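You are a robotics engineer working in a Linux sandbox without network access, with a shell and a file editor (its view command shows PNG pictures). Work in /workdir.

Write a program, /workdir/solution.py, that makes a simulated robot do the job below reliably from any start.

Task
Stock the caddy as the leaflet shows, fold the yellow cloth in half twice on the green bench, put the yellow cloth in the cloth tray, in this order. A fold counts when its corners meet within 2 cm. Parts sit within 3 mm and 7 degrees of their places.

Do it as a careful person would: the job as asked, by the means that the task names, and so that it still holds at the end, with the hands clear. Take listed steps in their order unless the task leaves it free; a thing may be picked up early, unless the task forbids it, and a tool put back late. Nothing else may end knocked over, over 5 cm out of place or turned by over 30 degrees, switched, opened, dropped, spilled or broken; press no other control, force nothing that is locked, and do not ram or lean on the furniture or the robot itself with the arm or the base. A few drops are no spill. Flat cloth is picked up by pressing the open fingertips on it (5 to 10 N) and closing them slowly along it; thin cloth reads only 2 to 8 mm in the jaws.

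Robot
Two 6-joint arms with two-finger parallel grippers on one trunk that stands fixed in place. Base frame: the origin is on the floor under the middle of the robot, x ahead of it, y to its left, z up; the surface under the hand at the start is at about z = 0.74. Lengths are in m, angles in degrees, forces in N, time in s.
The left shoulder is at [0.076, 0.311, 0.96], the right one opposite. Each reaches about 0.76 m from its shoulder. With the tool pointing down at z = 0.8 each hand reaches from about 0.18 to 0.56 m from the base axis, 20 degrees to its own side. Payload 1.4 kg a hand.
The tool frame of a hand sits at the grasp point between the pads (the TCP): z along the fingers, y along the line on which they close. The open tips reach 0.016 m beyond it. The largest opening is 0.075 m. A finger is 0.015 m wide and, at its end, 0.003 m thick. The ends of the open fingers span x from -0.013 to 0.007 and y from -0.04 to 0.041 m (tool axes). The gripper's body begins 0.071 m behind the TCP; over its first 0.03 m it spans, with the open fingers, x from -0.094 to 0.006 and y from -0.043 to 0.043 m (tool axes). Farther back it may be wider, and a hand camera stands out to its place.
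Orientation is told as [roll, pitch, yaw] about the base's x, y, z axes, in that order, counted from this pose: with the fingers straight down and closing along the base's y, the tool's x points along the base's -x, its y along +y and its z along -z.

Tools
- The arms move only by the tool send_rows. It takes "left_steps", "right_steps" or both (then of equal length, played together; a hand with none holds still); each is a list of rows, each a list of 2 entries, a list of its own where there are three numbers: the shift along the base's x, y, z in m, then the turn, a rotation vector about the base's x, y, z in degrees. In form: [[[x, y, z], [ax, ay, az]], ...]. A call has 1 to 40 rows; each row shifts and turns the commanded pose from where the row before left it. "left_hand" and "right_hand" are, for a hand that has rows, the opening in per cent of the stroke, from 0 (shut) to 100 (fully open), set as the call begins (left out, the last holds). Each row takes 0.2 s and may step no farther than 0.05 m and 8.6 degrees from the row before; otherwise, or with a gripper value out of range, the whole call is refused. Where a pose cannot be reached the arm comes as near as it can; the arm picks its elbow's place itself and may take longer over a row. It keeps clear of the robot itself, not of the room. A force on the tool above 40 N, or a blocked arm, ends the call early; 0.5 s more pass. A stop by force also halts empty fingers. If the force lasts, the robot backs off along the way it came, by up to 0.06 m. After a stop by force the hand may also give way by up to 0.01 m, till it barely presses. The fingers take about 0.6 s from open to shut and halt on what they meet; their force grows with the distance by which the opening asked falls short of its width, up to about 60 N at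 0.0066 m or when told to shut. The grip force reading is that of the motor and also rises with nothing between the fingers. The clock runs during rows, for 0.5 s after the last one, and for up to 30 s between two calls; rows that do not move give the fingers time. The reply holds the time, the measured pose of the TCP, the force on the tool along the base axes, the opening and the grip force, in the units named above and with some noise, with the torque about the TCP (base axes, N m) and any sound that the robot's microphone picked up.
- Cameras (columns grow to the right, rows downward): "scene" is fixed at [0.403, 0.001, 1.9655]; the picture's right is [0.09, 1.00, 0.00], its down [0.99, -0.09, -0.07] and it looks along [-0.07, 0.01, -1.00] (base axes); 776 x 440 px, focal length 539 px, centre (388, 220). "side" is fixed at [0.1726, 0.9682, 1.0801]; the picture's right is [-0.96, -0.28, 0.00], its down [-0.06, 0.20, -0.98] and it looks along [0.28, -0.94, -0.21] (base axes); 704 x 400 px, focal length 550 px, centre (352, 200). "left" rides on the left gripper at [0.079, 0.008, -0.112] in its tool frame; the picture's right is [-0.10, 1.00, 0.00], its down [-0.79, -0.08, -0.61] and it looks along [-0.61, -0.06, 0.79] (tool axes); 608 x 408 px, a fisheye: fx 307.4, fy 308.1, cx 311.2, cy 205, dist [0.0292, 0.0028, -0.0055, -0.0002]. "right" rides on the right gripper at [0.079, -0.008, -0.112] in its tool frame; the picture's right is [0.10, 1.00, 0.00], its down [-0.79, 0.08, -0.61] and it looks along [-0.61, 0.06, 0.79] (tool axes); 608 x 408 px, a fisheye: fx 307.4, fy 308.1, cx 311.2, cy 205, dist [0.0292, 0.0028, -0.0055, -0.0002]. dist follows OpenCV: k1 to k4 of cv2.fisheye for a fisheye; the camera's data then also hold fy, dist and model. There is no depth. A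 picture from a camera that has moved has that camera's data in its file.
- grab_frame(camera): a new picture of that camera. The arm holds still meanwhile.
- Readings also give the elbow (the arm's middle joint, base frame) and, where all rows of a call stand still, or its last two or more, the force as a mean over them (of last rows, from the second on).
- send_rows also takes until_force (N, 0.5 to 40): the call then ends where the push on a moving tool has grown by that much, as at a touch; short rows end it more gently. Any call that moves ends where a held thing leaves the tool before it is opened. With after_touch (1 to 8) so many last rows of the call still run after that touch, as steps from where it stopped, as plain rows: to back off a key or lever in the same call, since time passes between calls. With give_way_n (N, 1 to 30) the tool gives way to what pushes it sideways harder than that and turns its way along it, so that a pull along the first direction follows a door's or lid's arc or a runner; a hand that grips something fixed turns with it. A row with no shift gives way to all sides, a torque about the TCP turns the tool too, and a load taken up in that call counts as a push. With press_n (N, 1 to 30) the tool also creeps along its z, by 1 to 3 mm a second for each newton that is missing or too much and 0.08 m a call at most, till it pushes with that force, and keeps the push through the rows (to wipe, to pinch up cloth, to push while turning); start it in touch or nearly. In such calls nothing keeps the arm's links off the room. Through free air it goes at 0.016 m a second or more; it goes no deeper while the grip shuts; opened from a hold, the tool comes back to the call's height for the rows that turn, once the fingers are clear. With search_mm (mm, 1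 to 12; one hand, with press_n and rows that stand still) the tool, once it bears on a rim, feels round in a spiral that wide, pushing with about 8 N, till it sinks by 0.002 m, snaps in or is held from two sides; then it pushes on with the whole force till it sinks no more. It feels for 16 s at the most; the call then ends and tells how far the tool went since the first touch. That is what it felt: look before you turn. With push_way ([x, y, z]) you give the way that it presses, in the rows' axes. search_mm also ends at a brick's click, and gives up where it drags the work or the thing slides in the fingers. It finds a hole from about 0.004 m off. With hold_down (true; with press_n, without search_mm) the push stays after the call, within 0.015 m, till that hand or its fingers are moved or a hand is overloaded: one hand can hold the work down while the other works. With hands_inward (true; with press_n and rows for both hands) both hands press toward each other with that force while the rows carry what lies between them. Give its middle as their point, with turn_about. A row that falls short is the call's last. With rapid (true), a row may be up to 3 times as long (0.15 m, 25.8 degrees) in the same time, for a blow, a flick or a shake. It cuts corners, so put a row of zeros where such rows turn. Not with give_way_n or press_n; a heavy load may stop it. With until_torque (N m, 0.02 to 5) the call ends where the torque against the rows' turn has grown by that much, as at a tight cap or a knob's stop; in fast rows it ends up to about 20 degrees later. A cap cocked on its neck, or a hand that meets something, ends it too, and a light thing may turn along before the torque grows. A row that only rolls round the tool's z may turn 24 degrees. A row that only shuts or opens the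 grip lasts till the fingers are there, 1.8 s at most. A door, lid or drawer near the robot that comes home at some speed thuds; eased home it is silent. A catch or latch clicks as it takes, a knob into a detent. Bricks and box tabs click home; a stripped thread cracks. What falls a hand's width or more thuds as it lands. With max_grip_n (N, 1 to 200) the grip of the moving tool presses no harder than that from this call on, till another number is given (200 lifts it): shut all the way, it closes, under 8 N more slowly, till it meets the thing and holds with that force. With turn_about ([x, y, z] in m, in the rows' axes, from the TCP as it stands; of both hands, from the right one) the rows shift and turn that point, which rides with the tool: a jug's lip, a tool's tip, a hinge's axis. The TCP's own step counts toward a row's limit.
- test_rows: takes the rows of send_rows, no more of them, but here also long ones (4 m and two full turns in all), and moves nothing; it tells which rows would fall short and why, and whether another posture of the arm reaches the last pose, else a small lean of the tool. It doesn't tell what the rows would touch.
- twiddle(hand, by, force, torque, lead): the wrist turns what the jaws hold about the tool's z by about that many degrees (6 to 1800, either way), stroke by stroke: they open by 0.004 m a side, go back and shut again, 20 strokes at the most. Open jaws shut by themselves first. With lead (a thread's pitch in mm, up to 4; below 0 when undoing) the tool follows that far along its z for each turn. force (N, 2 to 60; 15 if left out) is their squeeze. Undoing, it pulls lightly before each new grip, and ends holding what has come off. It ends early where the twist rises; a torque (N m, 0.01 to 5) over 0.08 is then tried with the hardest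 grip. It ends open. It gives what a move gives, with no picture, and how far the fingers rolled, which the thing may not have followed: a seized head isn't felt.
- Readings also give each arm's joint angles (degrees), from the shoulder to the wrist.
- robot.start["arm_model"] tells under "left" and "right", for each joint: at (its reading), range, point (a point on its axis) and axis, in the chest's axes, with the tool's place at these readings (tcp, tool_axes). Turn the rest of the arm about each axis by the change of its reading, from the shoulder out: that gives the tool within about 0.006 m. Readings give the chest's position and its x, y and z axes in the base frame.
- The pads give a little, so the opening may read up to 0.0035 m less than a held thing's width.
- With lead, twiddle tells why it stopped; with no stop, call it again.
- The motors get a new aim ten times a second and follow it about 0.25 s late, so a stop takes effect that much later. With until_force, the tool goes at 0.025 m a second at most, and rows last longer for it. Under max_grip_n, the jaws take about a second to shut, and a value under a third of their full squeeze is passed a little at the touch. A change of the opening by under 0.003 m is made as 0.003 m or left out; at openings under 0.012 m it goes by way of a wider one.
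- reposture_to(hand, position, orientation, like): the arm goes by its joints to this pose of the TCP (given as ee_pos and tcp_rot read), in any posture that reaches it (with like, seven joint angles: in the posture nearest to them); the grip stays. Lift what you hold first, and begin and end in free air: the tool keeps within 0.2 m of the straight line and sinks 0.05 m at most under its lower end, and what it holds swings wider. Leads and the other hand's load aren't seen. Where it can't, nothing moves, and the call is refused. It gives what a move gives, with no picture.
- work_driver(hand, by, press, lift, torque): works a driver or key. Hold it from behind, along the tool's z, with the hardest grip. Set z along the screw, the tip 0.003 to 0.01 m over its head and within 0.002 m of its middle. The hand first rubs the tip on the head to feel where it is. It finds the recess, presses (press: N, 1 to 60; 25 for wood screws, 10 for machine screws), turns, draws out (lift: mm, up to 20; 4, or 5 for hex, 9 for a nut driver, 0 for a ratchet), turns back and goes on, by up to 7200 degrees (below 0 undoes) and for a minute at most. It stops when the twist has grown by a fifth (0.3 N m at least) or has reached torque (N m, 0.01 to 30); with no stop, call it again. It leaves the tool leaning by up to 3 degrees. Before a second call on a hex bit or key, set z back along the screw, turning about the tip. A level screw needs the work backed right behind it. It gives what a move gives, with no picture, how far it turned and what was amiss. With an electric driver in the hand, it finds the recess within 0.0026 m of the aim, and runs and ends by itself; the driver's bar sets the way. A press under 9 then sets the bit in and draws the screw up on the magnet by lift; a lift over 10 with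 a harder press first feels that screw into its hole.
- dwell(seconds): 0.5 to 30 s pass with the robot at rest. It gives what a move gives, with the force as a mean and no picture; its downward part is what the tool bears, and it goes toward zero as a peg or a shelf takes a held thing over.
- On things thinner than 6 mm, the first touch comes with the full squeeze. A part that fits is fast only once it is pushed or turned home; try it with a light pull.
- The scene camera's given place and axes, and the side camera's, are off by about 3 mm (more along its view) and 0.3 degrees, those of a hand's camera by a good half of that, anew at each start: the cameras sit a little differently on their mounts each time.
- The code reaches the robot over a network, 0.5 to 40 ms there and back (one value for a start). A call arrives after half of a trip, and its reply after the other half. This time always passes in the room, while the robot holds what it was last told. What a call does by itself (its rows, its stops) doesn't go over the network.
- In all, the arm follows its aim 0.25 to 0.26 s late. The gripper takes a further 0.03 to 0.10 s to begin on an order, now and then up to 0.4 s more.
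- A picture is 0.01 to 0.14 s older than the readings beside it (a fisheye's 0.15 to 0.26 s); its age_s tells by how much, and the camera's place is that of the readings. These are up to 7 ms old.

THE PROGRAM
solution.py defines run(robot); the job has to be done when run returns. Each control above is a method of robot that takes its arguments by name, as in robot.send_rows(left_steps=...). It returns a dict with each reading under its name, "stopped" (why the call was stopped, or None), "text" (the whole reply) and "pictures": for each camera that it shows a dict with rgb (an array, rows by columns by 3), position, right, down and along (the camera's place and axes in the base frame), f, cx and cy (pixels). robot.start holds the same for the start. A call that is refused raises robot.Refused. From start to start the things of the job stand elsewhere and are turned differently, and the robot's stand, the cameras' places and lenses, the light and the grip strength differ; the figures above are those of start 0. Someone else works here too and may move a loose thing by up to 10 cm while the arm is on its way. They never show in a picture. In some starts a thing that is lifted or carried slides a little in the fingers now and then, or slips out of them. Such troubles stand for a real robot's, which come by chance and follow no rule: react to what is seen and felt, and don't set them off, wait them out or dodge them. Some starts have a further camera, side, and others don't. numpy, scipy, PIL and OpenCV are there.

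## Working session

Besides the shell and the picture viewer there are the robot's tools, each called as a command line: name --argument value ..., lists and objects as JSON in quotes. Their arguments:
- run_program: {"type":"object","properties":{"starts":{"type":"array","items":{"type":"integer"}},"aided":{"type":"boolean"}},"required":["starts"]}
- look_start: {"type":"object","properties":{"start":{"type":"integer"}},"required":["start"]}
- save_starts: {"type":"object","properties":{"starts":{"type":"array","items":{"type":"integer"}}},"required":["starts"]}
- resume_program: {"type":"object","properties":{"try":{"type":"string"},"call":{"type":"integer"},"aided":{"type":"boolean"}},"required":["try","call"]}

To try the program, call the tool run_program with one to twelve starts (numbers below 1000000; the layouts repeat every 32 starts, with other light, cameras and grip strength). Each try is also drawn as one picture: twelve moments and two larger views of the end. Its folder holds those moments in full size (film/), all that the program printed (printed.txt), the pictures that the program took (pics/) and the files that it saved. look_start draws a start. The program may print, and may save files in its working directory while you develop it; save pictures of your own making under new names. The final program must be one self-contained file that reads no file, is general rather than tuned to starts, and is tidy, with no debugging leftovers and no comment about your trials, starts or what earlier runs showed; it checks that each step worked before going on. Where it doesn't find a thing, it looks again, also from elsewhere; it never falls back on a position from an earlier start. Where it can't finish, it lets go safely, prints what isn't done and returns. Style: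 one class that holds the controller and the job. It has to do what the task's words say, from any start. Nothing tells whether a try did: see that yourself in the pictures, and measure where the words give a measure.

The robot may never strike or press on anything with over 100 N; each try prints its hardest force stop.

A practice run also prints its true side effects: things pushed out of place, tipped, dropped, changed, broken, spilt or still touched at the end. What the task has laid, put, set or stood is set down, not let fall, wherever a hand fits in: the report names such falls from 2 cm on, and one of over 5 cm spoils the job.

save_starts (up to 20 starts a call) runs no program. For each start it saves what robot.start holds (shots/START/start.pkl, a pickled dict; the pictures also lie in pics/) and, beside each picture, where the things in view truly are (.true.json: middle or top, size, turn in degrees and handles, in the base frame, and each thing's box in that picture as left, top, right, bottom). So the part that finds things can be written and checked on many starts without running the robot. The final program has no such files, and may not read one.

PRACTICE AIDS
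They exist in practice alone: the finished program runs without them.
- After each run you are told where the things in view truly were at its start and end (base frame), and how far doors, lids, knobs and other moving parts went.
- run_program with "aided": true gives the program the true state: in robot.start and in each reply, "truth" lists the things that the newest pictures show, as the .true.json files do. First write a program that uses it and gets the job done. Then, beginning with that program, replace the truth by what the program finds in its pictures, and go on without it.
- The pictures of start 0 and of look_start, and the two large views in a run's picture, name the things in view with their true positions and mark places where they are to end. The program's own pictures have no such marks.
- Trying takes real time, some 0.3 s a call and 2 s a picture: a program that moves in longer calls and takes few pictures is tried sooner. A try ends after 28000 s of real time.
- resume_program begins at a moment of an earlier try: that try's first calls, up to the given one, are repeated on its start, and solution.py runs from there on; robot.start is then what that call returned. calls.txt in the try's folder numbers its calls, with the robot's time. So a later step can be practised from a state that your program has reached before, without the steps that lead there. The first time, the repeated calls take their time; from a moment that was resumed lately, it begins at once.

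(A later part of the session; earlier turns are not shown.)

View /workdir/v/a.png

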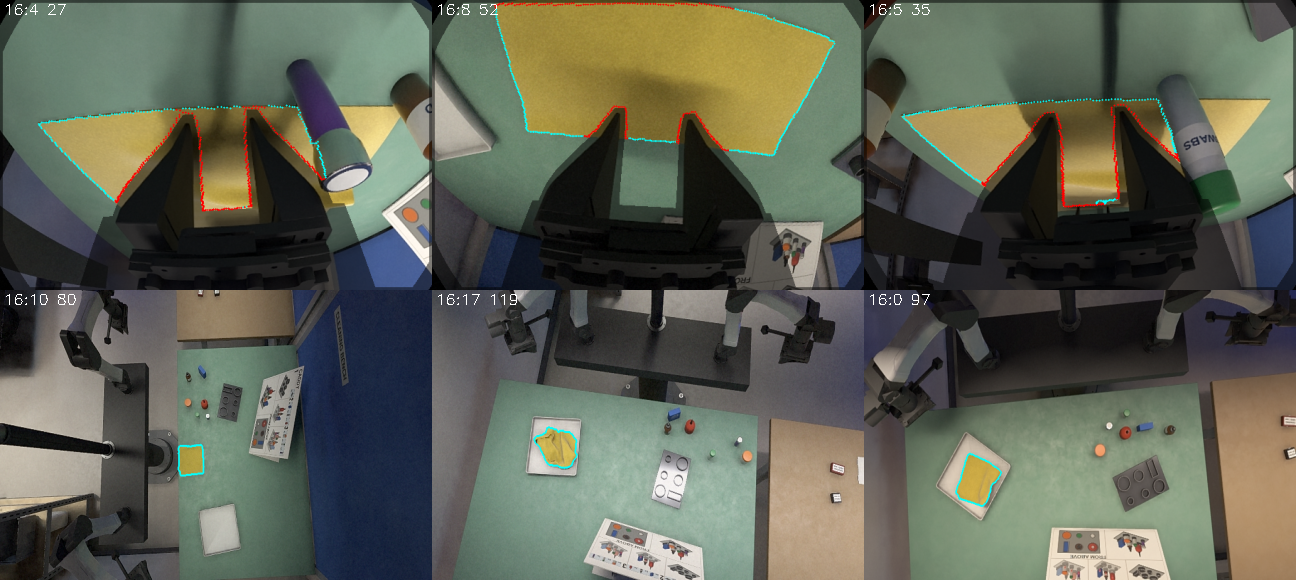

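```bash
cd /workdir; wc -l src/*.py dev/*.py; cat src/build.sh; cat src/a_geometry.py
```

```text
   396 src/a_geometry.py
   331 src/b_vision.py
   338 src/c_core.py
   275 src/d_caddy.py
   261 src/e_cloth.py
    19 dev/akin.py
    16 dev/an7.py
    21 dev/an7b.py
    28 dev/armarm.py
    15 dev/armfit.py
    30 dev/armfit2.py
    42 dev/ba.py
    41 dev/col.py
    15 dev/cv.py
    46 dev/dbg.py
    26 dev/e1.py
    29 dev/e2.py
    60 dev/e3.py
    56 dev/expbase.py
    34 dev/geo.py
    31 dev/kin.py
    20 dev/lay.py
  1601 dev/main.py
    57 dev/models0.py
    15 dev/mont.py
    30 dev/ov.py
    11 dev/ovm.py
    17 dev/pv.py
    20 dev/show.py
    15 dev/t1.py
    10 dev/t_cl.py
    21 dev/t_cplan.py
    17 dev/t_det.py
    18 dev/t_far.py
     7 dev/t_map.py
    19 dev/t_plan.py
    24 dev/tones.py
    26 dev/tones2.py
    14 dev/tones3.py
     1 dev/v_.py
     4 dev/var.py
    95 dev/vis0.py
    34 dev/x1.py
    22 dev/x2.py
    90 dev/x3.py
    21 dev/x4.py
    13 dev/yawchk.py
  4332 total
#!/bin/bash
cd /workdir/src; cat a_*.py b_*.py $(ls c_*.py d_*.py e_*.py f_*.py 2>/dev/null) > ../dev/main.py
cat ../dev/main.py $(for f in "$@"; do echo ../dev/$f; done) > ../solution.py
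"""Stock the caddy, fold the yellow cloth in half twice and lay it in the cloth tray.

The things are found by their colours and located by fitting their edges in the pictures.
One Kalman filter holds their places together with the errors of the arms and cameras, so
every picture also calibrates the arm that took it. Lengths are in m and angles in radians,
except in the tables of shapes, which are in mm.
"""
import itertools
from types import SimpleNamespace as Bag

import cv2
import numpy as np
from numpy.linalg import inv, norm
from scipy.spatial import cKDTree
from scipy.spatial.transform import Rotation

MM = 0.001
DEG = np.pi / 180
TABLE = 0.74
CELL = 4 * MM
UP = np.array([0.0, 0.0, 1.0])
HANDS = ("left", "right")


# ---------------------------------------------------------------- poses

def rot_x(angle):
    c, s = np.cos(angle), np.sin(angle)
    return np.array([[1, 0, 0], [0, c, -s], [0, s, c]])


def rot_y(angle):
    c, s = np.cos(angle), np.sin(angle)
    return np.array([[c, 0, s], [0, 1, 0], [-s, 0, c]])


def rot_z(angle):
    c, s = np.cos(angle), np.sin(angle)
    return np.array([[c, -s, 0], [s, c, 0], [0, 0, 1]])


def turn(vector):
    return cv2.Rodrigues(np.asarray(vector, float))[0]


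def turn_vector(matrix):
    return Rotation.from_matrix(matrix).as_rotvec()


def pose(position=(0, 0, 0), rotation=np.eye(3)):
    frame = np.eye(4)
    frame[:3, :3], frame[:3, 3] = rotation, position
    return frame


def apply(frame, points):
    return np.asarray(points) @ frame[:3, :3].T + frame[:3, 3]


def shifted(frame, shift):
    return pose(shift) @ frame


def nudge(twist):
    return pose(twist[:3], turn(twist[3:]))


def difference(start, end):
    """The twist, in the axes of start, that nudges start onto end."""
    step = inv(start) @ end
    return np.r_[step[:3, 3], turn_vector(step[:3, :3])]


def blend(start, end, share):
    return start @ nudge(share * difference(start, end))


def unit(vector):
    return vector / np.maximum(norm(vector, axis=-1, keepdims=True), 1e-9)


def bearing(vector):
    return np.arctan2(vector[1], vector[0])


def heading_vector(angle):
    return np.array([np.cos(angle), np.sin(angle), 0.0])


def wrap(angle, period=2 * np.pi):
    return (angle + period / 2) % period - period / 2


def lattice(*axes):
    return np.stack(np.meshgrid(*axes, indexing="ij"), -1).reshape(-1, len(axes))


# ---------------------------------------------------------------- the arms

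SHOULDER = {"left": np.array([0.06, 0.3, 0.96]), "right": np.array([0.06, -0.3, 0.96])}
SHOULDER_LINK, UPPER_ARM, FOREARM, WRIST_LINK = 0.02, 0.264, (0.245, 0.06), 0.0739
WRIST_TO_TCP = np.array([0.044, 0.0, 0.1663])
FINGERS_DOWN = np.diag([-1.0, 1.0, -1.0])
JOINT_LOW = np.array([-140, -80, -66, -84, -84, -114]) * DEG
JOINT_HIGH = np.array([140, 114, 82, 84, 84, 114]) * DEG
JOINT_LAG = np.array([0.25, 0.65, 0.45, 0.45, 0.35, 0.3]) * DEG
JOINT_STIFFNESS = np.array([80.0, 80.0, 80.0, 10.0, 10.0, 10.0])
STROKE = 0.075
FINGER_TIP = 0.016


def chain(hand, q):
    """The tool's pose, and each joint's axis and a point on it."""
    base = rot_z(q[0])
    pitch = base @ rot_y(q[1] + q[2] + q[3])
    shoulder = SHOULDER[hand] + SHOULDER_LINK * base[:, 0]
    elbow = shoulder + UPPER_ARM * (base @ rot_y(q[1]))[:, 2]
    knuckle = elbow + base @ rot_y(q[1] + q[2]) @ (FOREARM[0], 0, FOREARM[1])
    wrist = knuckle + WRIST_LINK * pitch[:, 0]
    rotation = pitch @ rot_z(q[4]) @ rot_x(q[5]) @ rot_y(np.pi / 2)
    axes = [UP, base[:, 1], base[:, 1], base[:, 1], pitch[:, 2], rotation[:, 2]]
    points = [SHOULDER[hand], shoulder, elbow, knuckle, wrist, wrist]
    return pose(wrist + rotation @ WRIST_TO_TCP, rotation), np.array(axes), np.array(points)


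def forward(hand, q):
    return chain(hand, q)[0]


def levers(hand, q, point):
    """How a point that rides with the tool moves with each joint, one row a joint."""
    tool, axes, points = chain(hand, q)
    return np.cross(axes, apply(tool, point) - points)


def inverse(hand, tool):
    """The joint angles for a pose; out of reach, those of a pose near it with a joint at its limit."""
    wrist = apply(tool, -WRIST_TO_TCP) - SHOULDER[hand]
    azimuth = bearing(wrist)
    r = rot_z(-azimuth) @ tool[:3, :3] @ rot_y(-np.pi / 2)
    pitch = np.arctan2(-r[2, 0], r[0, 0])
    out = norm(wrist[:2]) - SHOULDER_LINK - WRIST_LINK * np.cos(pitch)
    up = wrist[2] + WRIST_LINK * np.sin(pitch)
    fore, crook = np.hypot(*FOREARM), np.arctan2(*FOREARM)
    bend = np.arccos(np.clip((out ** 2 + up ** 2 - UPPER_ARM ** 2 - fore ** 2) / (2 * UPPER_ARM * fore), -1, 1))
    elbow = np.clip(bend - crook, JOINT_LOW[2], JOINT_HIGH[2])
    shoulder = np.arctan2(out, up) - np.arctan2(fore * np.sin(elbow + crook), UPPER_ARM + fore * np.cos(elbow + crook))
    return np.clip([azimuth, shoulder, elbow, wrap(pitch - shoulder - elbow), np.arcsin(np.clip(r[1, 0], -1, 1)),
                    np.arctan2(-r[1, 2], r[1, 1])], JOINT_LOW, JOINT_HIGH)


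def joint_margin(q):
    return min((q - JOINT_LOW).min(), (JOINT_HIGH - q).min())


def leaning(heading, tilt):
    """The tool's axes with the fingers leaning from straight down toward a heading."""
    return rot_z(heading) @ rot_y(-tilt) @ FINGERS_DOWN


def read_tool(reply, hand):
    angles = Rotation.from_euler("xyz", reply[hand + "_tcp_rot"], degrees=True)
    return pose(reply[hand + "_ee_pos"], angles.as_matrix() @ FINGERS_DOWN)


def row_between(start, end):
    return np.array([end[:3, 3] - start[:3, 3], turn_vector(end[:3, :3] @ start[:3, :3].T) / DEG])


def straight(hand, start, end, count=None):
    """Joint angles along the straight way between two poses."""
    count = count or int(norm(end[:3, 3] - start[:3, 3]) / 0.03) + 1
    return [inverse(hand, blend(start, end, k / count)) for k in range(1, count + 1)]


# The gripper in its tool frame, in mm: a finger as (z, back edge, thickness), the rest as boxes.
FINGER = np.array([[-66, -97, 25], [-55, -97, 25], [-45, -78, 23], [-30, -52, 17], [-10, -35, 9], [16, -13, 3]])
FINGER_FRONT = 7
HAND_BOXES = np.array([[[-97, -50, -108], [7, 50, -64]],
                       [[-80, -36, -215], [-8, 36, -108]],
                       [[7, -19, -135], [91, 19, -100]]])
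HAND_CAMERA = np.array([0.079, 0.0, -0.112])


def hand_distance(points, opening):
    """Distance from the gripper of points given in its tool frame."""
    points = points / MM
    x, y, z = points[..., 0], abs(points[..., 1]) - opening / MM / 2, points[..., 2]
    back, thickness = (np.interp(z, FINGER[:, 0], FINGER[:, k]) for k in (1, 2))
    gaps = [np.stack([np.maximum(0.75 * (back - x), x - FINGER_FRONT), np.maximum(-y, y - thickness),
                      np.maximum(FINGER[0, 0] - z, z - FINGER[-1, 0])], -1)]
    gaps += [np.maximum(low - points, points - high) for low, high in HAND_BOXES]
    gaps = np.array(gaps)
    return (norm(np.maximum(gaps, 0), axis=-1) + np.minimum(gaps.max(-1), 0)).min(0) * MM


def body_margin(hand, tool):
    """How far the hand's camera and fingers stay outside the zone round the robot's own body."""
    margins = []
    for point, keep_off in ((apply(tool, HAND_CAMERA), 0.0), (tool[:3, 3], -0.02)):
        margins += [max(point[0] - 0.195, point[2] - 0.935) - keep_off,
                    norm(point[:2] - SHOULDER[hand][:2]) - 0.115, norm(point[:2]) - 0.17]
    return min(margins)


def hand_hulls(opening):
    """Corners of convex pieces that together cover the gripper, in its tool frame."""
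    hulls = [lattice(*box.T) for box in HAND_BOXES]
    for side, k in itertools.product((-1, 1), range(len(FINGER) - 1)):
        hulls.append(np.array([[x, side * (opening / MM / 2 + y), z] for z, back, thickness in FINGER[k:k + 2]
                               for x in (back, FINGER_FRONT) for y in (0, thickness)]))
    return [hull * MM for hull in hulls]


HAND_CORNERS = np.concatenate(hand_hulls(0.05))


def strain_of(hand, tool, opening, obstacles):
    """How awkward a pose of a hand is; infinite if it is out of reach or too tight."""
    heights = apply(tool, HAND_CORNERS)[:, 2] - TABLE
    if heights.min() < 2 * MM or body_margin(hand, tool) < 0:
        return np.inf
    q = inverse(hand, tool)
    margin = min(joint_margin(q), joint_margin(inverse(hand, shifted(tool, 0.04 * UP))))
    if margin < 1.5 * DEG:
        return np.inf
    near = obstacles[norm(obstacles - tool[:3, 3], axis=1) < 0.2]
    room = min(hand_distance(apply(inv(tool), near), opening).min(initial=1), heights[:8 * len(HAND_BOXES)].min())
    if room < MM:
        return np.inf
    sight = np.linspace(apply(tool, HAND_CAMERA), tool[:3, 3] - 0.03 * UP, 12)[:-2]
    blocked = norm(near[:, None] - sight, axis=2).min(initial=1) < 12 * MM
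    return (10 * MM / room) ** 2 + (8 * DEG / margin) ** 2 + blocked + norm(q[4:]) ** 2 / 2


def arm_hulls(hand, q, opening):
    """Corners of convex pieces that together cover an arm, in the base frame."""
    tool, _, joints = chain(hand, q)
    cube = lattice(*[(-0.04, 0.04)] * 3) @ rot_z(q[0]).T
    return ([apply(tool, hull) for hull in hand_hulls(opening)]
            + [np.r_[start + cube, end + cube] for start, end in zip(joints[1:4], joints[2:5])])


# ---------------------------------------------------------------- the things

def solid(profile, at=(0, 0), half=None, bore=None, marks=None):
    """An upright solid from its (radius, height) profile: round, or a box grown by the radius.

    marks lists the profile's corners that show as lines even where they are not on the outline.
    """
    return Bag(profile=np.array(profile) * MM, at=np.array(at) * MM, marks=marks,
               half=None if half is None else np.array(half) * MM, bore=None if bore is None else bore * MM)


def distance(shape, points):
    """Roughly the signed distance of points from a shape, which is a list of solids."""
    nearest = np.full(points.shape[:-1], np.inf)
    for part in shape:
        x, y, z = points[..., 0] - part.at[0], points[..., 1] - part.at[1], points[..., 2]
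        r = np.hypot(x, y) if part.half is None else np.maximum(abs(x) - part.half[0], abs(y) - part.half[1])
        side = r - np.interp(z, part.profile[:, 1], part.profile[:, 0])
        if part.bore is not None:
            side = np.maximum(side, part.bore - r)
        ends = np.maximum(part.profile[0, 1] - z, z - part.profile[-1, 1])
        nearest = np.minimum(nearest, np.maximum(side, ends))
    return nearest


def midpoints(start, end, step):
    count = max(1, round(norm(end - start) / step))
    return start + (np.arange(count)[:, None] + 0.5) / count * (end - start)


def loop(part, radius, height, step):
    """Points round a solid at one height, and the level directions that point out of it."""
    if part.half is None:
        count = max(4, round(2 * np.pi * radius / step))
        angles = 2 * np.pi * np.arange(count) / count
        out = np.c_[np.cos(angles), np.sin(angles)]
        points = radius * out
    else:
        corners = np.array([[1, 1], [-1, 1], [-1, -1], [1, -1]]) * (part.half + radius)
        sides = [midpoints(corners[k - 1], corners[k], step) for k in range(4)]
        out = np.repeat([[1, 0], [0, 1], [-1, 0], [0, -1]], [len(side) for side in sides], 0)
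        points = np.concatenate(sides)
    return np.c_[points + part.at, np.full(len(points), height)], np.c_[out, np.zeros(len(out))]


def skin(shape, step):
    """Evenly spread points on a shape's outside, and their normals."""
    points, normals = [], []
    for part in shape:
        inner = part.bore if part.bore is not None else 0.0 if part.half is None else -part.half.min()
        outline = np.r_[part.profile, [[inner, part.profile[-1, 1]]]]
        for start, end in zip(outline, outline[1:]):
            outward, upward = unit(end - start)[::-1] * (1, -1)
            for radius, height in midpoints(start, end, step):
                ring, out = loop(part, radius, height, step)
                points.append(ring)
                normals.append(outward * out + upward * UP)
    points, normals = np.concatenate(points), np.concatenate(normals)
    bare = distance(shape, points + 0.5 * MM * normals) > 0
    return points[bare], normals[bare]


def edges(shape, eye, step):
    """Points on the creases, marks and outlines of a shape as seen from eye, and their directions."""
    points, directions = [], []

    def add_line(start, end):
        points.append(midpoints(start, end, step))
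        directions.append(np.tile(unit(end - start), (len(points[-1]), 1)))

    for part in shape:
        low, high = part.profile[0, 1], part.profile[-1, 1]
        toward = eye[:2] - part.at
        slopes = np.diff(np.r_[[[0, low]], part.profile, [[0, high]]], axis=0)
        bores = [] if part.bore is None else [(part.bore, low), (part.bore, high)]
        for k, (radius, height) in enumerate([*part.profile, *bores]):
            ring, out = loop(part, radius, height, step)
            if part.marks is not None and k not in part.marks:
                before, after = (rise * (out[:, :2] @ toward - radius) - run * (eye[2] - height)
                                 for run, rise in slopes[k:k + 2])
                ring, out = ring[before * after < 0], out[before * after < 0]
            points.append(ring)
            directions.append(np.cross(UP, out))
        for (r0, z0), (r1, z1) in zip(part.profile, part.profile[1:]):
            if part.half is not None:
                for sign in lattice((-1, 1), (-1, 1)):
                    add_line(np.r_[part.at + sign * (part.half + r0), z0], np.r_[part.at + sign * (part.half + r1), z1])
            elif z1 - z0 > MM:
                cosine = (r0 + (r1 - r0) * (eye[2] - z0) / (z1 - z0)) / max(norm(toward), 1e-9)
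                for side in (-1, 1) if abs(cosine) < 1 else ():
                    out = heading_vector(bearing(toward) + side * np.arccos(cosine))
                    add_line(np.r_[part.at, z0] + r0 * out, np.r_[part.at, z1] + r1 * out)
    return np.concatenate(points), np.concatenate(directions)


def hidden(points, eye, bodies):
    """Which points lie behind any of the bodies, each a (kind, pose), as seen from eye."""
    rays = unit(eye - points)
    steps = np.r_[np.arange(1.2, 40, 1.2), np.arange(40, 200, 3)] * MM
    covered = np.zeros(len(points), bool)
    for kind, frame in bodies:
        offset = apply(frame, kind.middle) - points
        passing = norm(offset - rays * np.maximum((offset * rays).sum(1, keepdims=True), 0), axis=1)
        near = np.flatnonzero((passing < kind.reach) & ~covered)
        probes = apply(inv(frame), points[near, None] + steps[:, None] * rays[near, None])
        covered[near] = (distance(kind.shape, probes.astype(np.float32)) < -0.25 * MM).any(1)
    return covered


def kind_of(shape, paint, step=5 * MM, squeeze=25, **more):
    """A kind of thing. paint lists (colour, lowest, highest) bands of its surface, the telling one first."""
    points, normals = skin(shape, step)
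    low, high = points.min(0), points.max(0)
    bands = [(colour, (points[:, 2] >= start * MM) & (points[:, 2] <= end * MM)) for colour, start, end in paint]
    return Bag(shape=shape, points=points, normals=normals, bands=bands, middle=(low + high) / 2,
               reach=norm(high - low) / 2 + step, height=high[2], round=shape[0].half is None,
               half=np.maximum(high, -low)[:2], squeeze=squeeze, **more)


FLOOR, RIM, WALL = 10.5, 33.5, 3
ITEMS = {
    "tissue pack": kind_of(
        [solid([(0, 0), (0, 70)], half=(9.9, 25.9))],
        [("blue", 0, 71)], socket=(60, 30), holds=(54, 60, 66)),
    "dropper bottle": kind_of(
        [solid([(14.2, 0), (15.8, 2), (15.8, 25), (15.8, 50.5), (8.3, 63.5)], marks=(2, 3)),
         solid([(9.6, 63.5), (9.6, 77.5)], marks=(0,)), solid([(4.9, 77.5), (4.9, 95)], marks=())],
        [("brown", 51, 63), ("murky", 0, 24), ("label", 26, 49), ("black", 64, 96)], socket=(0, 30), holds=(47, 52)),
    "air blower": kind_of(
        [solid([(18.5, 0), (21.3, 2.7), (21.3, 50.7), (18.7, 62.8), (7.8, 74.6)], marks=()),
         solid([(5.4, 74.6), (1.7, 115)], marks=(0,))],
        [("red", 0, 73)], squeeze=10, socket=(-66, 30), holds=(49, 54)),
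    "finger cot jar": kind_of(
        [solid([(18.8, 0), (18.8, 49)], marks=()), solid([(19.8, 49), (19.8, 60)])],
        [("orange", 50, 61), ("label", 0, 48)], socket=(60, -34.3), holds=(50, 56)),
    "swab tube": kind_of(
        [solid([(10.8, 0), (10.8, 63)], marks=()), solid([(11.8, 63), (11.8, 78)])],
        [("green", 64, 79), ("label", 38, 60)], step=4 * MM, socket=(0, -34.3), holds=(67, 73)),
    "inspection torch": kind_of(
        [solid([(8.7, 0), (8.7, 53.6)], marks=()), solid([(10.5, 53.6), (10.5, 70)])],
        [("purple", 0, 52), ("white", 69.5, 71)], step=4 * MM, socket=(-66, -34.3), holds=(58, 65)),
}
LEAFLET_STEPS = (("tissue pack", "dropper bottle", "air blower"), ("finger cot jar", "swab tube", "inspection torch"))
BORES = {"dropper bottle": 17.3, "air blower": 22.7, "finger cot jar": 20.2, "swab tube": 12.2, "inspection torch": 10.1}
CADDY = kind_of(
    [solid([(0, 0), (0, FLOOR)], half=(97.8, 63.6)),
     solid([(WALL, FLOOR), (WALL, RIM)], ITEMS["tissue pack"].socket, half=(11.2, 27.2), bore=0),
     *(solid([(bore + WALL, FLOOR), (bore + WALL, RIM)], ITEMS[name].socket, bore=bore) for name, bore in BORES.items())],
    [("grey", 0, 40)], step=9 * MM)
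TRAY = kind_of(
    [solid([(0, 0), (0, 4)], half=(104, 104), marks=()), solid([(5, 0), (5, 22)], half=(104, 104), bore=0)],
    [("white", 0, 30)], step=16 * MM)
KINDS = {"caddy": CADDY, "tray": TRAY, **ITEMS}
```

```bash
cd /workdir; cat src/b_vision.py
```

```text
# ---------------------------------------------------------------- pictures

# A tone is (log red/green, log blue/green, log brightness), each less that of the bench. A colour is
# a streak in the first two, from its pale end to its deep one, with a width and a range of brightness.
COLOURS = {
    "bench": ((0, 0), (0, 0), 0.07, -0.8, 0.35), "grey": ((0.2, 0.11), (0.25, 0.21), 0.07, -1.5, 1.3),
    "white": ((0.2, 0.11), (0.23, 0.2), 0.1, 0.2, 1.5), "label": ((0.19, 0.07), (0.13, 0.31), 0.09, -0.8, 0.4),
    "black": ((0.07, 0.04), (0.25, 0.11), 0.17, -3, -0.65), "murky": ((0.02, -0.04), (0.42, -0.19), 0.12, -1.9, -0.6),
    "brown": ((0.35, -0.04), (0.74, -0.34), 0.13, -2, -0.45), "yellow": ((0.32, -0.42), (0.34, -0.9), 0.17, -1, 0.7),
    "orange": ((0.7, -0.28), (0.9, -1.0), 0.14, -0.9, 0.6), "red": ((0.72, -0.02), (1.27, -0.16), 0.15, -1.8, 0.1),
    "purple": ((0.16, 0.3), (0.54, 0.81), 0.11, -1.6, -0.3), "blue": ((-0.06, 0.45), (-0.38, 0.91), 0.17, -1.5, 0.4),
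    "green": ((-0.22, -0.14), (-0.58, -0.39), 0.11, -1.2, 0.3),
}


def likeness(tones, colour, shade=0.0):
    """How well tones match a colour, from 0 to 1. shade is how much darker it may be than in the open."""
    pale, deep, width, darkest, brightest = COLOURS[colour]
    red, blue, light = tones[..., 0] - pale[0], tones[..., 1] - pale[1], tones[..., 2]
    dr, db = deep[0] - pale[0], deep[1] - pale[1]
    depth = np.clip((red * dr + blue * db) / (dr ** 2 + db ** 2 + 1e-9), 0, 1)
    aside = np.maximum(np.hypot(red - depth * dr, blue - depth * db) - width, 0)
    return np.exp(-((aside / 0.04) ** 2 + ((light - np.clip(light, darkest - shade, brightest)) / 0.15) ** 2) / 2)


def camera_pose(picture):
    return pose(picture["position"], Rotation.from_matrix(
        np.array([picture["right"], picture["down"], picture["along"]]).T).as_matrix())


def view_of(picture, usual_tone):
    """A picture made ready for measuring. usual_tone stands in where little of the bench shows."""
    rgb = picture["rgb"].astype(np.float32)
    logs = np.log(cv2.GaussianBlur(rgb, (0, 0), 0.8) + 8)
    tones = np.dstack([logs[..., 0] - logs[..., 1], logs[..., 2] - logs[..., 1], logs.mean(2)])
    bench = (tones[..., 0] < -0.1) & (tones[..., 0] > -0.42) & (tones[..., 1] < 0.02) & (tones[..., 2] > 3.5)
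    tone = np.median(tones[bench], 0) if bench.sum() > 4000 else usual_tone
    tones -= tone
    weight, light = (cv2.blur(cv2.blur(layer.astype(np.float32), (61, 61)), (61, 61))
                     for layer in (bench, bench * tones[..., 2]))
    tones[..., 2] -= light / (weight + 0.01)
    return Bag(image=cv2.GaussianBlur(np.log(rgb + 20), (0, 0), 0.6), tones=tones, tone=tone,
               clear=np.ones(bench.shape, np.uint8), pose=camera_pose(picture), shade=0.0,
               focal=np.array([picture["f"], picture.get("fy", picture["f"])]),
               centre=np.array([picture["cx"], picture["cy"]]),
               fisheye=np.array(picture["dist"]) if picture.get("model") == "fisheye" else None)


def pixels(view, points):
    """Where points, given in the camera's axes, show in its picture."""
    if view.fisheye is None:
        return points[..., :2] / np.maximum(points[..., 2:], 1e-3) * view.focal + view.centre
    aside = np.maximum(np.hypot(points[..., 0], points[..., 1]), 1e-9)
    angle = np.minimum(np.arctan2(aside, points[..., 2]), 1.5)
    bent = angle * np.polyval([*view.fisheye[::-1], 1], angle ** 2)
    return points[..., :2] * (bent / aside)[..., None] * view.focal + view.centre


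def project(view, points):
    return pixels(view, apply(inv(view.pose), points))


def sample(image, spots):
    """The image's values at pixel positions of any shape; zero outside it."""
    flat = spots.reshape(-1, 2).astype(np.float32)
    padded = np.resize(flat, (len(flat) // 1024 + 1, 1024, 2)) if len(flat) else np.zeros((1, 1024, 2), np.float32)
    values = cv2.remap(image, padded, None, cv2.INTER_LINEAR).reshape(-1, *image.shape[2:])
    return values[:len(flat)].reshape(spots.shape[:-1] + image.shape[2:])


def mask_out(view, hulls):
    """Marks the picture's rim and what lies behind convex pieces, given by their corners, as not clear."""
    for corners in hulls:
        points = (corners[:, None] + np.linspace(0, 1, 4)[:, None, None, None] * (corners - corners[:, None]))
        outline = cv2.convexHull(np.clip(project(view, points.reshape(-1, 3)), -4000, 4000).astype(np.int32))
        cv2.fillConvexPoly(view.clear, outline, 0)
    if view.fisheye is not None:
        view.clear &= cv2.circle(np.zeros_like(view.clear), tuple(int(c) for c in view.centre), 340, 1, -1)
    view.clear = cv2.erode(view.clear, np.ones((9, 9), np.uint8), borderValue=0)


def colour_support(view, kind, points, normals, shifts=0, seen=True):
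    """How well the colours agree with a kind whose skin lies at points, which may hold many placings."""
    spots = project(view, points) + shifts
    weights = np.maximum((unit(view.pose[:3, 3] - points) * normals).sum(-1) - 0.15, 0) * seen
    total = weights.sum(-1) + 1e-6
    weights = weights * sample(view.clear, spots)
    tones = sample(view.tones, spots)
    matches, shares = [], []
    for colour, band in kind.bands:
        area = weights[..., band].sum(-1)
        matches.append((weights[..., band] * likeness(tones[..., band, :], colour, view.shade)).sum(-1) / (area + 1e-6))
        shares.append(np.minimum(area / total, 0.15) + 1e-6)
    logs = (np.log(np.array(matches) + 0.1) * shares).sum(0) / np.sum(shares, 0)
    return (np.exp(logs) - 0.1) * np.minimum(weights.sum(-1) / total / 0.3, 1)


def contrast(change):
    """The size of a change in the log image, counting colour more than brightness."""
    light = change.mean(-1, keepdims=True)
    return np.sqrt(light[..., 0] ** 2 + 3 * ((change - light) ** 2).sum(-1))


def firmness(slope):
    return slope ** 2 / (slope ** 2 + 0.04 ** 2)


def visible_edges(view, kind, frame, others):
    """The visible edge points in the kind's frame, their pixels, their normals there, and the share in view."""
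    eye = view.pose[:3, 3]
    step = 4 * norm(eye - apply(frame, kind.middle)) / view.focal[0]
    points, directions = edges(kind.shape, apply(inv(frame), eye), max(step, kind.reach / 25))
    own = ~hidden(apply(frame, points), eye, [(kind, frame)])
    points, directions = points[own], directions[own]
    spots = project(view, apply(frame, points))
    along = unit(project(view, apply(frame, points + 1e-4 * directions)) - spots)
    keep = sample(view.clear, spots) > 0
    keep[keep] = ~hidden(apply(frame, points[keep]), eye, others)
    return points[keep], spots[keep], along[keep, ::-1] * (-1, 1), keep.sum() / max(len(keep), 1)


def nearest_edges(offsets, slopes, expected, spread):
    """On each profile across an edge, the firm step nearest to where it is expected, and its weight."""
    peaks = (slopes[:, 1:-1] >= slopes[:, :-2]) & (slopes[:, 1:-1] > slopes[:, 2:])
    merit = peaks * firmness(slopes[:, 1:-1]) * np.exp(-0.5 * ((offsets[1:-1] - expected[:, None]) / spread) ** 2)
    row, best = np.arange(len(slopes)), merit.argmax(1)
    before, top, after = (slopes[row, best + k] for k in range(3))
    fine = np.clip(0.25 * (before - after) / np.minimum(before - 2 * top + after, -1e-9), -0.25, 0.25)
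    return offsets[best + 1] + fine, merit[row, best]


def best_shift(view, kind, frame, spots, normals, radius):
    """The shift in the picture, within a radius, at which a kind's edges and colours agree best."""
    span = np.arange(-radius, radius + 0.1, max(1.0, radius / 24))
    shifts = lattice(span, span)
    shifts = shifts[norm(shifts, axis=1) <= radius, None]
    few = slice(None, None, len(spots) // 150 + 1)
    at, across = spots[few] + shifts, normals[few]
    support = firmness(contrast(sample(view.image, at + across) - sample(view.image, at - across)) / 2)
    merit = (support * sample(view.clear, at)).mean(1) * (1 - 0.2 * (norm(shifts[:, 0], axis=1) / radius) ** 2)
    likely = np.argsort(-merit)[:150]
    colours = colour_support(view, kind, apply(frame, kind.points), kind.normals @ frame[:3, :3].T, shifts[likely])
    return shifts[likely[np.argmax(merit[likely] * (0.3 + colours))], 0]


def register(view, kind, frame, covariance, others):
    """Fits a kind's edges to the picture, starting from a pose with the covariance of its twist.

    Gives None if too little of it would show; else the twist found, its covariance, the share
    of the thing that is in view, and how well its edges and colours agree with the picture.
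    """
    twist, information, offsets = np.zeros(6), inv(covariance), np.arange(-7, 7.1, 0.5)
    for stage, spread in enumerate((None, 2.5, 1.6, 1.0)):
        placed = frame @ nudge(twist)
        points, spots, normals, share = visible_edges(view, kind, placed, others)
        if len(points) < 10 or share < 0.15:
            return None
        moved = [project(view, apply(frame @ nudge(twist + step), points)) for step in 1e-5 * np.eye(6)]
        jacobian = np.stack([((there - spots) * normals).sum(1) / 1e-5 for there in moved], 1)
        if stage == 0:
            radius = 3.5 * np.sqrt(np.percentile(((jacobian @ covariance) * jacobian).sum(1), 80))
            if radius > 3:
                shift = best_shift(view, kind, placed, spots, normals, min(radius, 60))
                weighted = jacobian.T / len(points)
                twist = np.linalg.solve(information + weighted @ jacobian, weighted @ (normals @ shift))
            continue
        line = spots[:, None] + np.arange(-7.5, 7.6, 0.5)[:, None] * normals[:, None]
        beside = normals[:, None, ::-1] * (-1, 1)
        profile = sum(sample(view.image, line + k * beside) for k in (-1.5, 0, 1.5)) / 3
        slopes, start = contrast(profile[:, 2:] - profile[:, :-2]), twist
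        for _ in range(3):
            found, weights = nearest_edges(offsets, slopes, jacobian @ (twist - start), spread)
            weighted = jacobian.T * weights
            posterior = inv(information + weighted @ jacobian)
            twist = posterior @ weighted @ (found + jacobian @ start)
    placed = frame @ nudge(twist)
    points = apply(placed, kind.points)
    colours = colour_support(view, kind, points, kind.normals @ placed[:3, :3].T,
                             seen=~hidden(points, view.pose[:3, 3], others))
    return Bag(twist=twist, covariance=posterior, pose=placed, share=share, edges=weights.mean(),
               quality=weights.mean() * np.sqrt(max(colours, 0)), surprise=np.sqrt(twist @ information @ twist))


def convincing(fit, least=0.33):
    return fit is not None and fit.edges > 0.42 and fit.quality > least


def resting(kind, lying):
    """A kind's poses on the bench about the vertical through its middle: upright, or on its side."""
    if not lying:
        yaws = [0] if kind.round else np.arange(0, 90 if kind is TRAY else 180, 7.5) * DEG
        return [pose(TABLE * UP, rot_z(yaw)) for yaw in yaws]
    return [pose((TABLE + kind.half[0]) * UP, rot_z(yaw) @ rot_y(np.pi / 2)) @ pose(-kind.middle[2] * UP)
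            for yaw in np.arange(0, 360, 12) * DEG]


def resting_doubt(frame, shift, yaw, tipping=0.2 * DEG):
    """The covariance of the twist of a thing that rests on the bench, but only roughly at this pose."""
    axes = np.kron(np.eye(2), frame[:3, :3])
    return axes.T @ np.diag(np.square([shift, shift, 0.08 * tipping, tipping, tipping, yaw])) @ axes


def on_bench(view, points):
    """The share of the clear ones among points, along their last axis but one, that show bench or cloth."""
    spots = project(view, points)
    clear, tones = sample(view.clear, spots), sample(view.tones, spots)
    return (clear * np.maximum(likeness(tones, "bench"), likeness(tones, "yellow"))).sum(-1) / (clear.sum(-1) + 1)


def detect(view, kind, places, others, lying=False):
    """The best convincing fit of a kind that rests on the bench near any of the places, or None."""
    large = kind in (CADDY, TRAY)
    offsets = np.c_[places, np.zeros(len(places))]
    radius = kind.reach if lying else norm(kind.half) if not kind.round else kind.half[0]
    ring = np.array([heading_vector(angle) for angle in np.arange(0, 360, 18) * DEG])
    surround = np.minimum(on_bench(view, offsets[:, None] + (radius + 10 * MM) * ring + TABLE * UP) / 0.55, 1)
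    core = offsets[:, None] + 0.6 * kind.half.min() * ring[::4] + TABLE * UP
    core = core + UP * (kind.half[0] if lying else kind.middle[2] * np.linspace(0.5, 1.8, 5)[:, None])
    promising = (surround > 0.5) & (on_bench(view, core) < (0.3 if large else 0.7))
    offsets, surround = offsets[promising], surround[promising]
    few = np.random.default_rng(0).permutation(len(kind.points))[:50 if large else 140]
    sketch = Bag(bands=[(colour, band[few]) for colour, band in kind.bands])
    frames, merits, fits = resting(kind, lying), [], []
    for frame in frames:
        merits.append(surround * colour_support(view, sketch, apply(frame, kind.points[few]) + offsets[:, None],
                                                kind.normals[few] @ frame[:3, :3].T))
        if not lying and not kind.round:
            margin = apply(frame, loop(kind.shape[0], 12 * MM, 0, kind.reach / 3)[0])
            merits[-1] *= 0.5 + 0.5 * on_bench(view, margin + offsets[:, None])
    merits = np.array(merits)
    for _ in range(6):
        if merits.size == 0 or merits.max() < 0.2:
            break
        which, where = np.unravel_index(merits.argmax(), merits.shape)
        merits[:, norm(offsets - offsets[where], axis=1) < 0.3 * kind.reach] = 0
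        for spin in (0, 180) if kind is CADDY else (0,) if large or kind.round else (0, -15, 15, -30, 30):
            frame = pose(offsets[where], rot_z(spin * DEG)) @ frames[which]
            yaw = 0.01 * DEG if kind.round and not lying else 6 * DEG
            fit = register(view, kind, frame, resting_doubt(frame, 4 * MM, yaw), others)
            if convincing(fit, 0.47) and fit.share > 0.4 and not overlaps(kind, fit.pose, others):
                fits.append(fit)
    return max(fits, key=lambda fit: fit.quality, default=None)


def overlaps(kind, frame, others):
    middle = apply(frame, kind.middle)
    return any((abs(apply(inv(there), middle)[:2]) < other.half + 0.4 * kind.half.min()).all()
               and abs(apply(inv(there), middle)[2]) < other.height + 0.04 for other, there in others)


def table_map(view, layer, height=TABLE, cell=CELL):
    """A layer of the picture laid out on a level plane, and the place of each of its cells."""
    xs, ys = np.arange(0.1, 1.1, cell), np.arange(-0.85, 0.85, cell)
    places = lattice(xs, ys, [height]).reshape(len(xs), len(ys), 3)
    return sample(layer.astype(np.float32), project(view, places)), places


def room_map(view, *colours):
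    """A function that tells how far places lie within the part of the bench that shows these colours; outside, below 0."""
    layer, places = table_map(view, np.max([likeness(view.tones, colour) for colour in colours], 0) * view.clear)
    inside = cv2.medianBlur((layer > 0.15).astype(np.uint8), 5)
    depth = CELL * (cv2.distanceTransform(inside, cv2.DIST_L2, 5) - cv2.distanceTransform(1 - inside, cv2.DIST_L2, 5))
    return lambda points: sample(depth, (points[..., 1::-1] - places[0, 0, 1::-1]) / CELL)


def largest_patch(mask):
    count, labels, stats, _ = cv2.connectedComponentsWithStats(mask.astype(np.uint8))
    return labels == 1 + stats[1:, cv2.CC_STAT_AREA].argmax() if count > 1 else np.zeros(mask.shape, bool)


def find_leaflet(view, others):
    """The four corners of the leaflet that leans back behind the work, foot first, or None."""
    paper, places = table_map(view, likeness(view.tones, "white") * view.clear)
    bench = largest_patch(table_map(view, likeness(view.tones, "bench"))[0] > 0.5).astype(np.uint8)
    cv2.fillConvexPoly(bench, cv2.convexHull(cv2.findNonZero(bench)), 1)
    paper = (paper > 0.3) & (places[..., 0] > 0.56) & (bench > 0)
    for kind, frame in others:
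        paper &= (abs(apply(inv(frame), places)[..., :2]) > kind.half + 0.012).any(-1)
    paper = largest_patch(cv2.morphologyEx(paper.astype(np.uint8), cv2.MORPH_CLOSE, np.ones((5, 5), np.uint8)))
    if paper.sum() < 300:
        return None
    hull = cv2.approxPolyDP(cv2.convexHull(places[paper][:, :2].astype(np.float32)), 0.008, True)[:, 0]
    sides = [(a, b) for a, b in zip(hull, np.roll(hull, -1, 0)) if a[1] - b[1] > max(1.7 * abs(a[0] - b[0]), 0.12)]
    if not sides:
        return None
    foot = np.c_[np.array(min(sides, key=lambda side: side[0][0] + side[1][0])), [TABLE] * 2]
    return np.r_[foot, foot + 0.125 * np.cross(UP, unit(foot[1] - foot[0])) + 0.265 * UP]


def cloth_patch(view):
    """The yellow cloth on the bench: its area, and the points of its outline that are in clear view."""
    cell = CELL / 2
    yellow, places = table_map(view, likeness(view.tones, "yellow", view.shade), TABLE + MM, cell)
    clear = table_map(view, view.clear, TABLE + MM, cell)[0] > 0.99
    patch = cv2.morphologyEx(((yellow > 0.5) & clear).astype(np.uint8), cv2.MORPH_CLOSE, np.ones((3, 3), np.uint8))
    patch = largest_patch(patch).astype(np.uint8)
    if patch.sum() * cell ** 2 < 0.001:
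        return None
    contour = max(cv2.findContours(patch, cv2.RETR_EXTERNAL, cv2.CHAIN_APPROX_NONE)[0], key=len)
    rows, columns = contour[:, 0, 1], contour[:, 0, 0]
    free = cv2.erode(clear.astype(np.uint8), np.ones((5, 5), np.uint8))[rows, columns] > 0
    return Bag(area=cv2.contourArea(contour) * cell ** 2, rim=places[rows, columns], free=free)


def fit_corners(outline, corners, band):
    """Moves the sides of a four-cornered figure onto the outline points near them. Also tells which sides were seen."""
    lines, seen = [], []
    for start, end in zip(corners, np.roll(corners, -1, 0)):
        length, along = norm(end - start), unit(end - start)
        across = np.cross(along, UP)
        share, aside = (outline - start) @ along / length, (outline - start) @ across
        near = (abs(share - 0.5) < 0.47) & (abs(aside) < band)
        basis, aside, ends = np.c_[1 - share, share][near], aside[near], np.zeros(2)
        seen.append(near.sum() >= 12)
        if seen[-1]:
            ends += np.median(aside)
            for spread in (band, band / 2, 4 * MM, 3 * MM, 2 * MM, 2 * MM):
                weighted = basis.T / (1 + ((aside - basis @ ends) / spread) ** 2) ** 2
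                ends = np.linalg.solve(weighted @ basis + 0.02 * np.array([[1.01, -1], [-1, 1.01]]), weighted @ aside)
        lines.append(np.cross(np.r_[(start + ends[0] * across)[:2], 1], np.r_[(end + ends[1] * across)[:2], 1]))
    crossings = np.cross(np.roll(lines, 1, 0), lines)
    return np.c_[crossings[:, :2] / crossings[:, 2:], [TABLE] * 4], seen


def corners_of(patch):
    """The four corners of a patch of cloth, anticlockwise from the near right one."""
    box = np.c_[cv2.boxPoints(cv2.minAreaRect(patch.rim[:, :2].astype(np.float32))), [TABLE] * 4]
    box = box[np.argsort([wrap(bearing(corner - box.mean(0))) for corner in box])]
    return fit_corners(patch.rim[patch.free], box, 0.025)[0]
```

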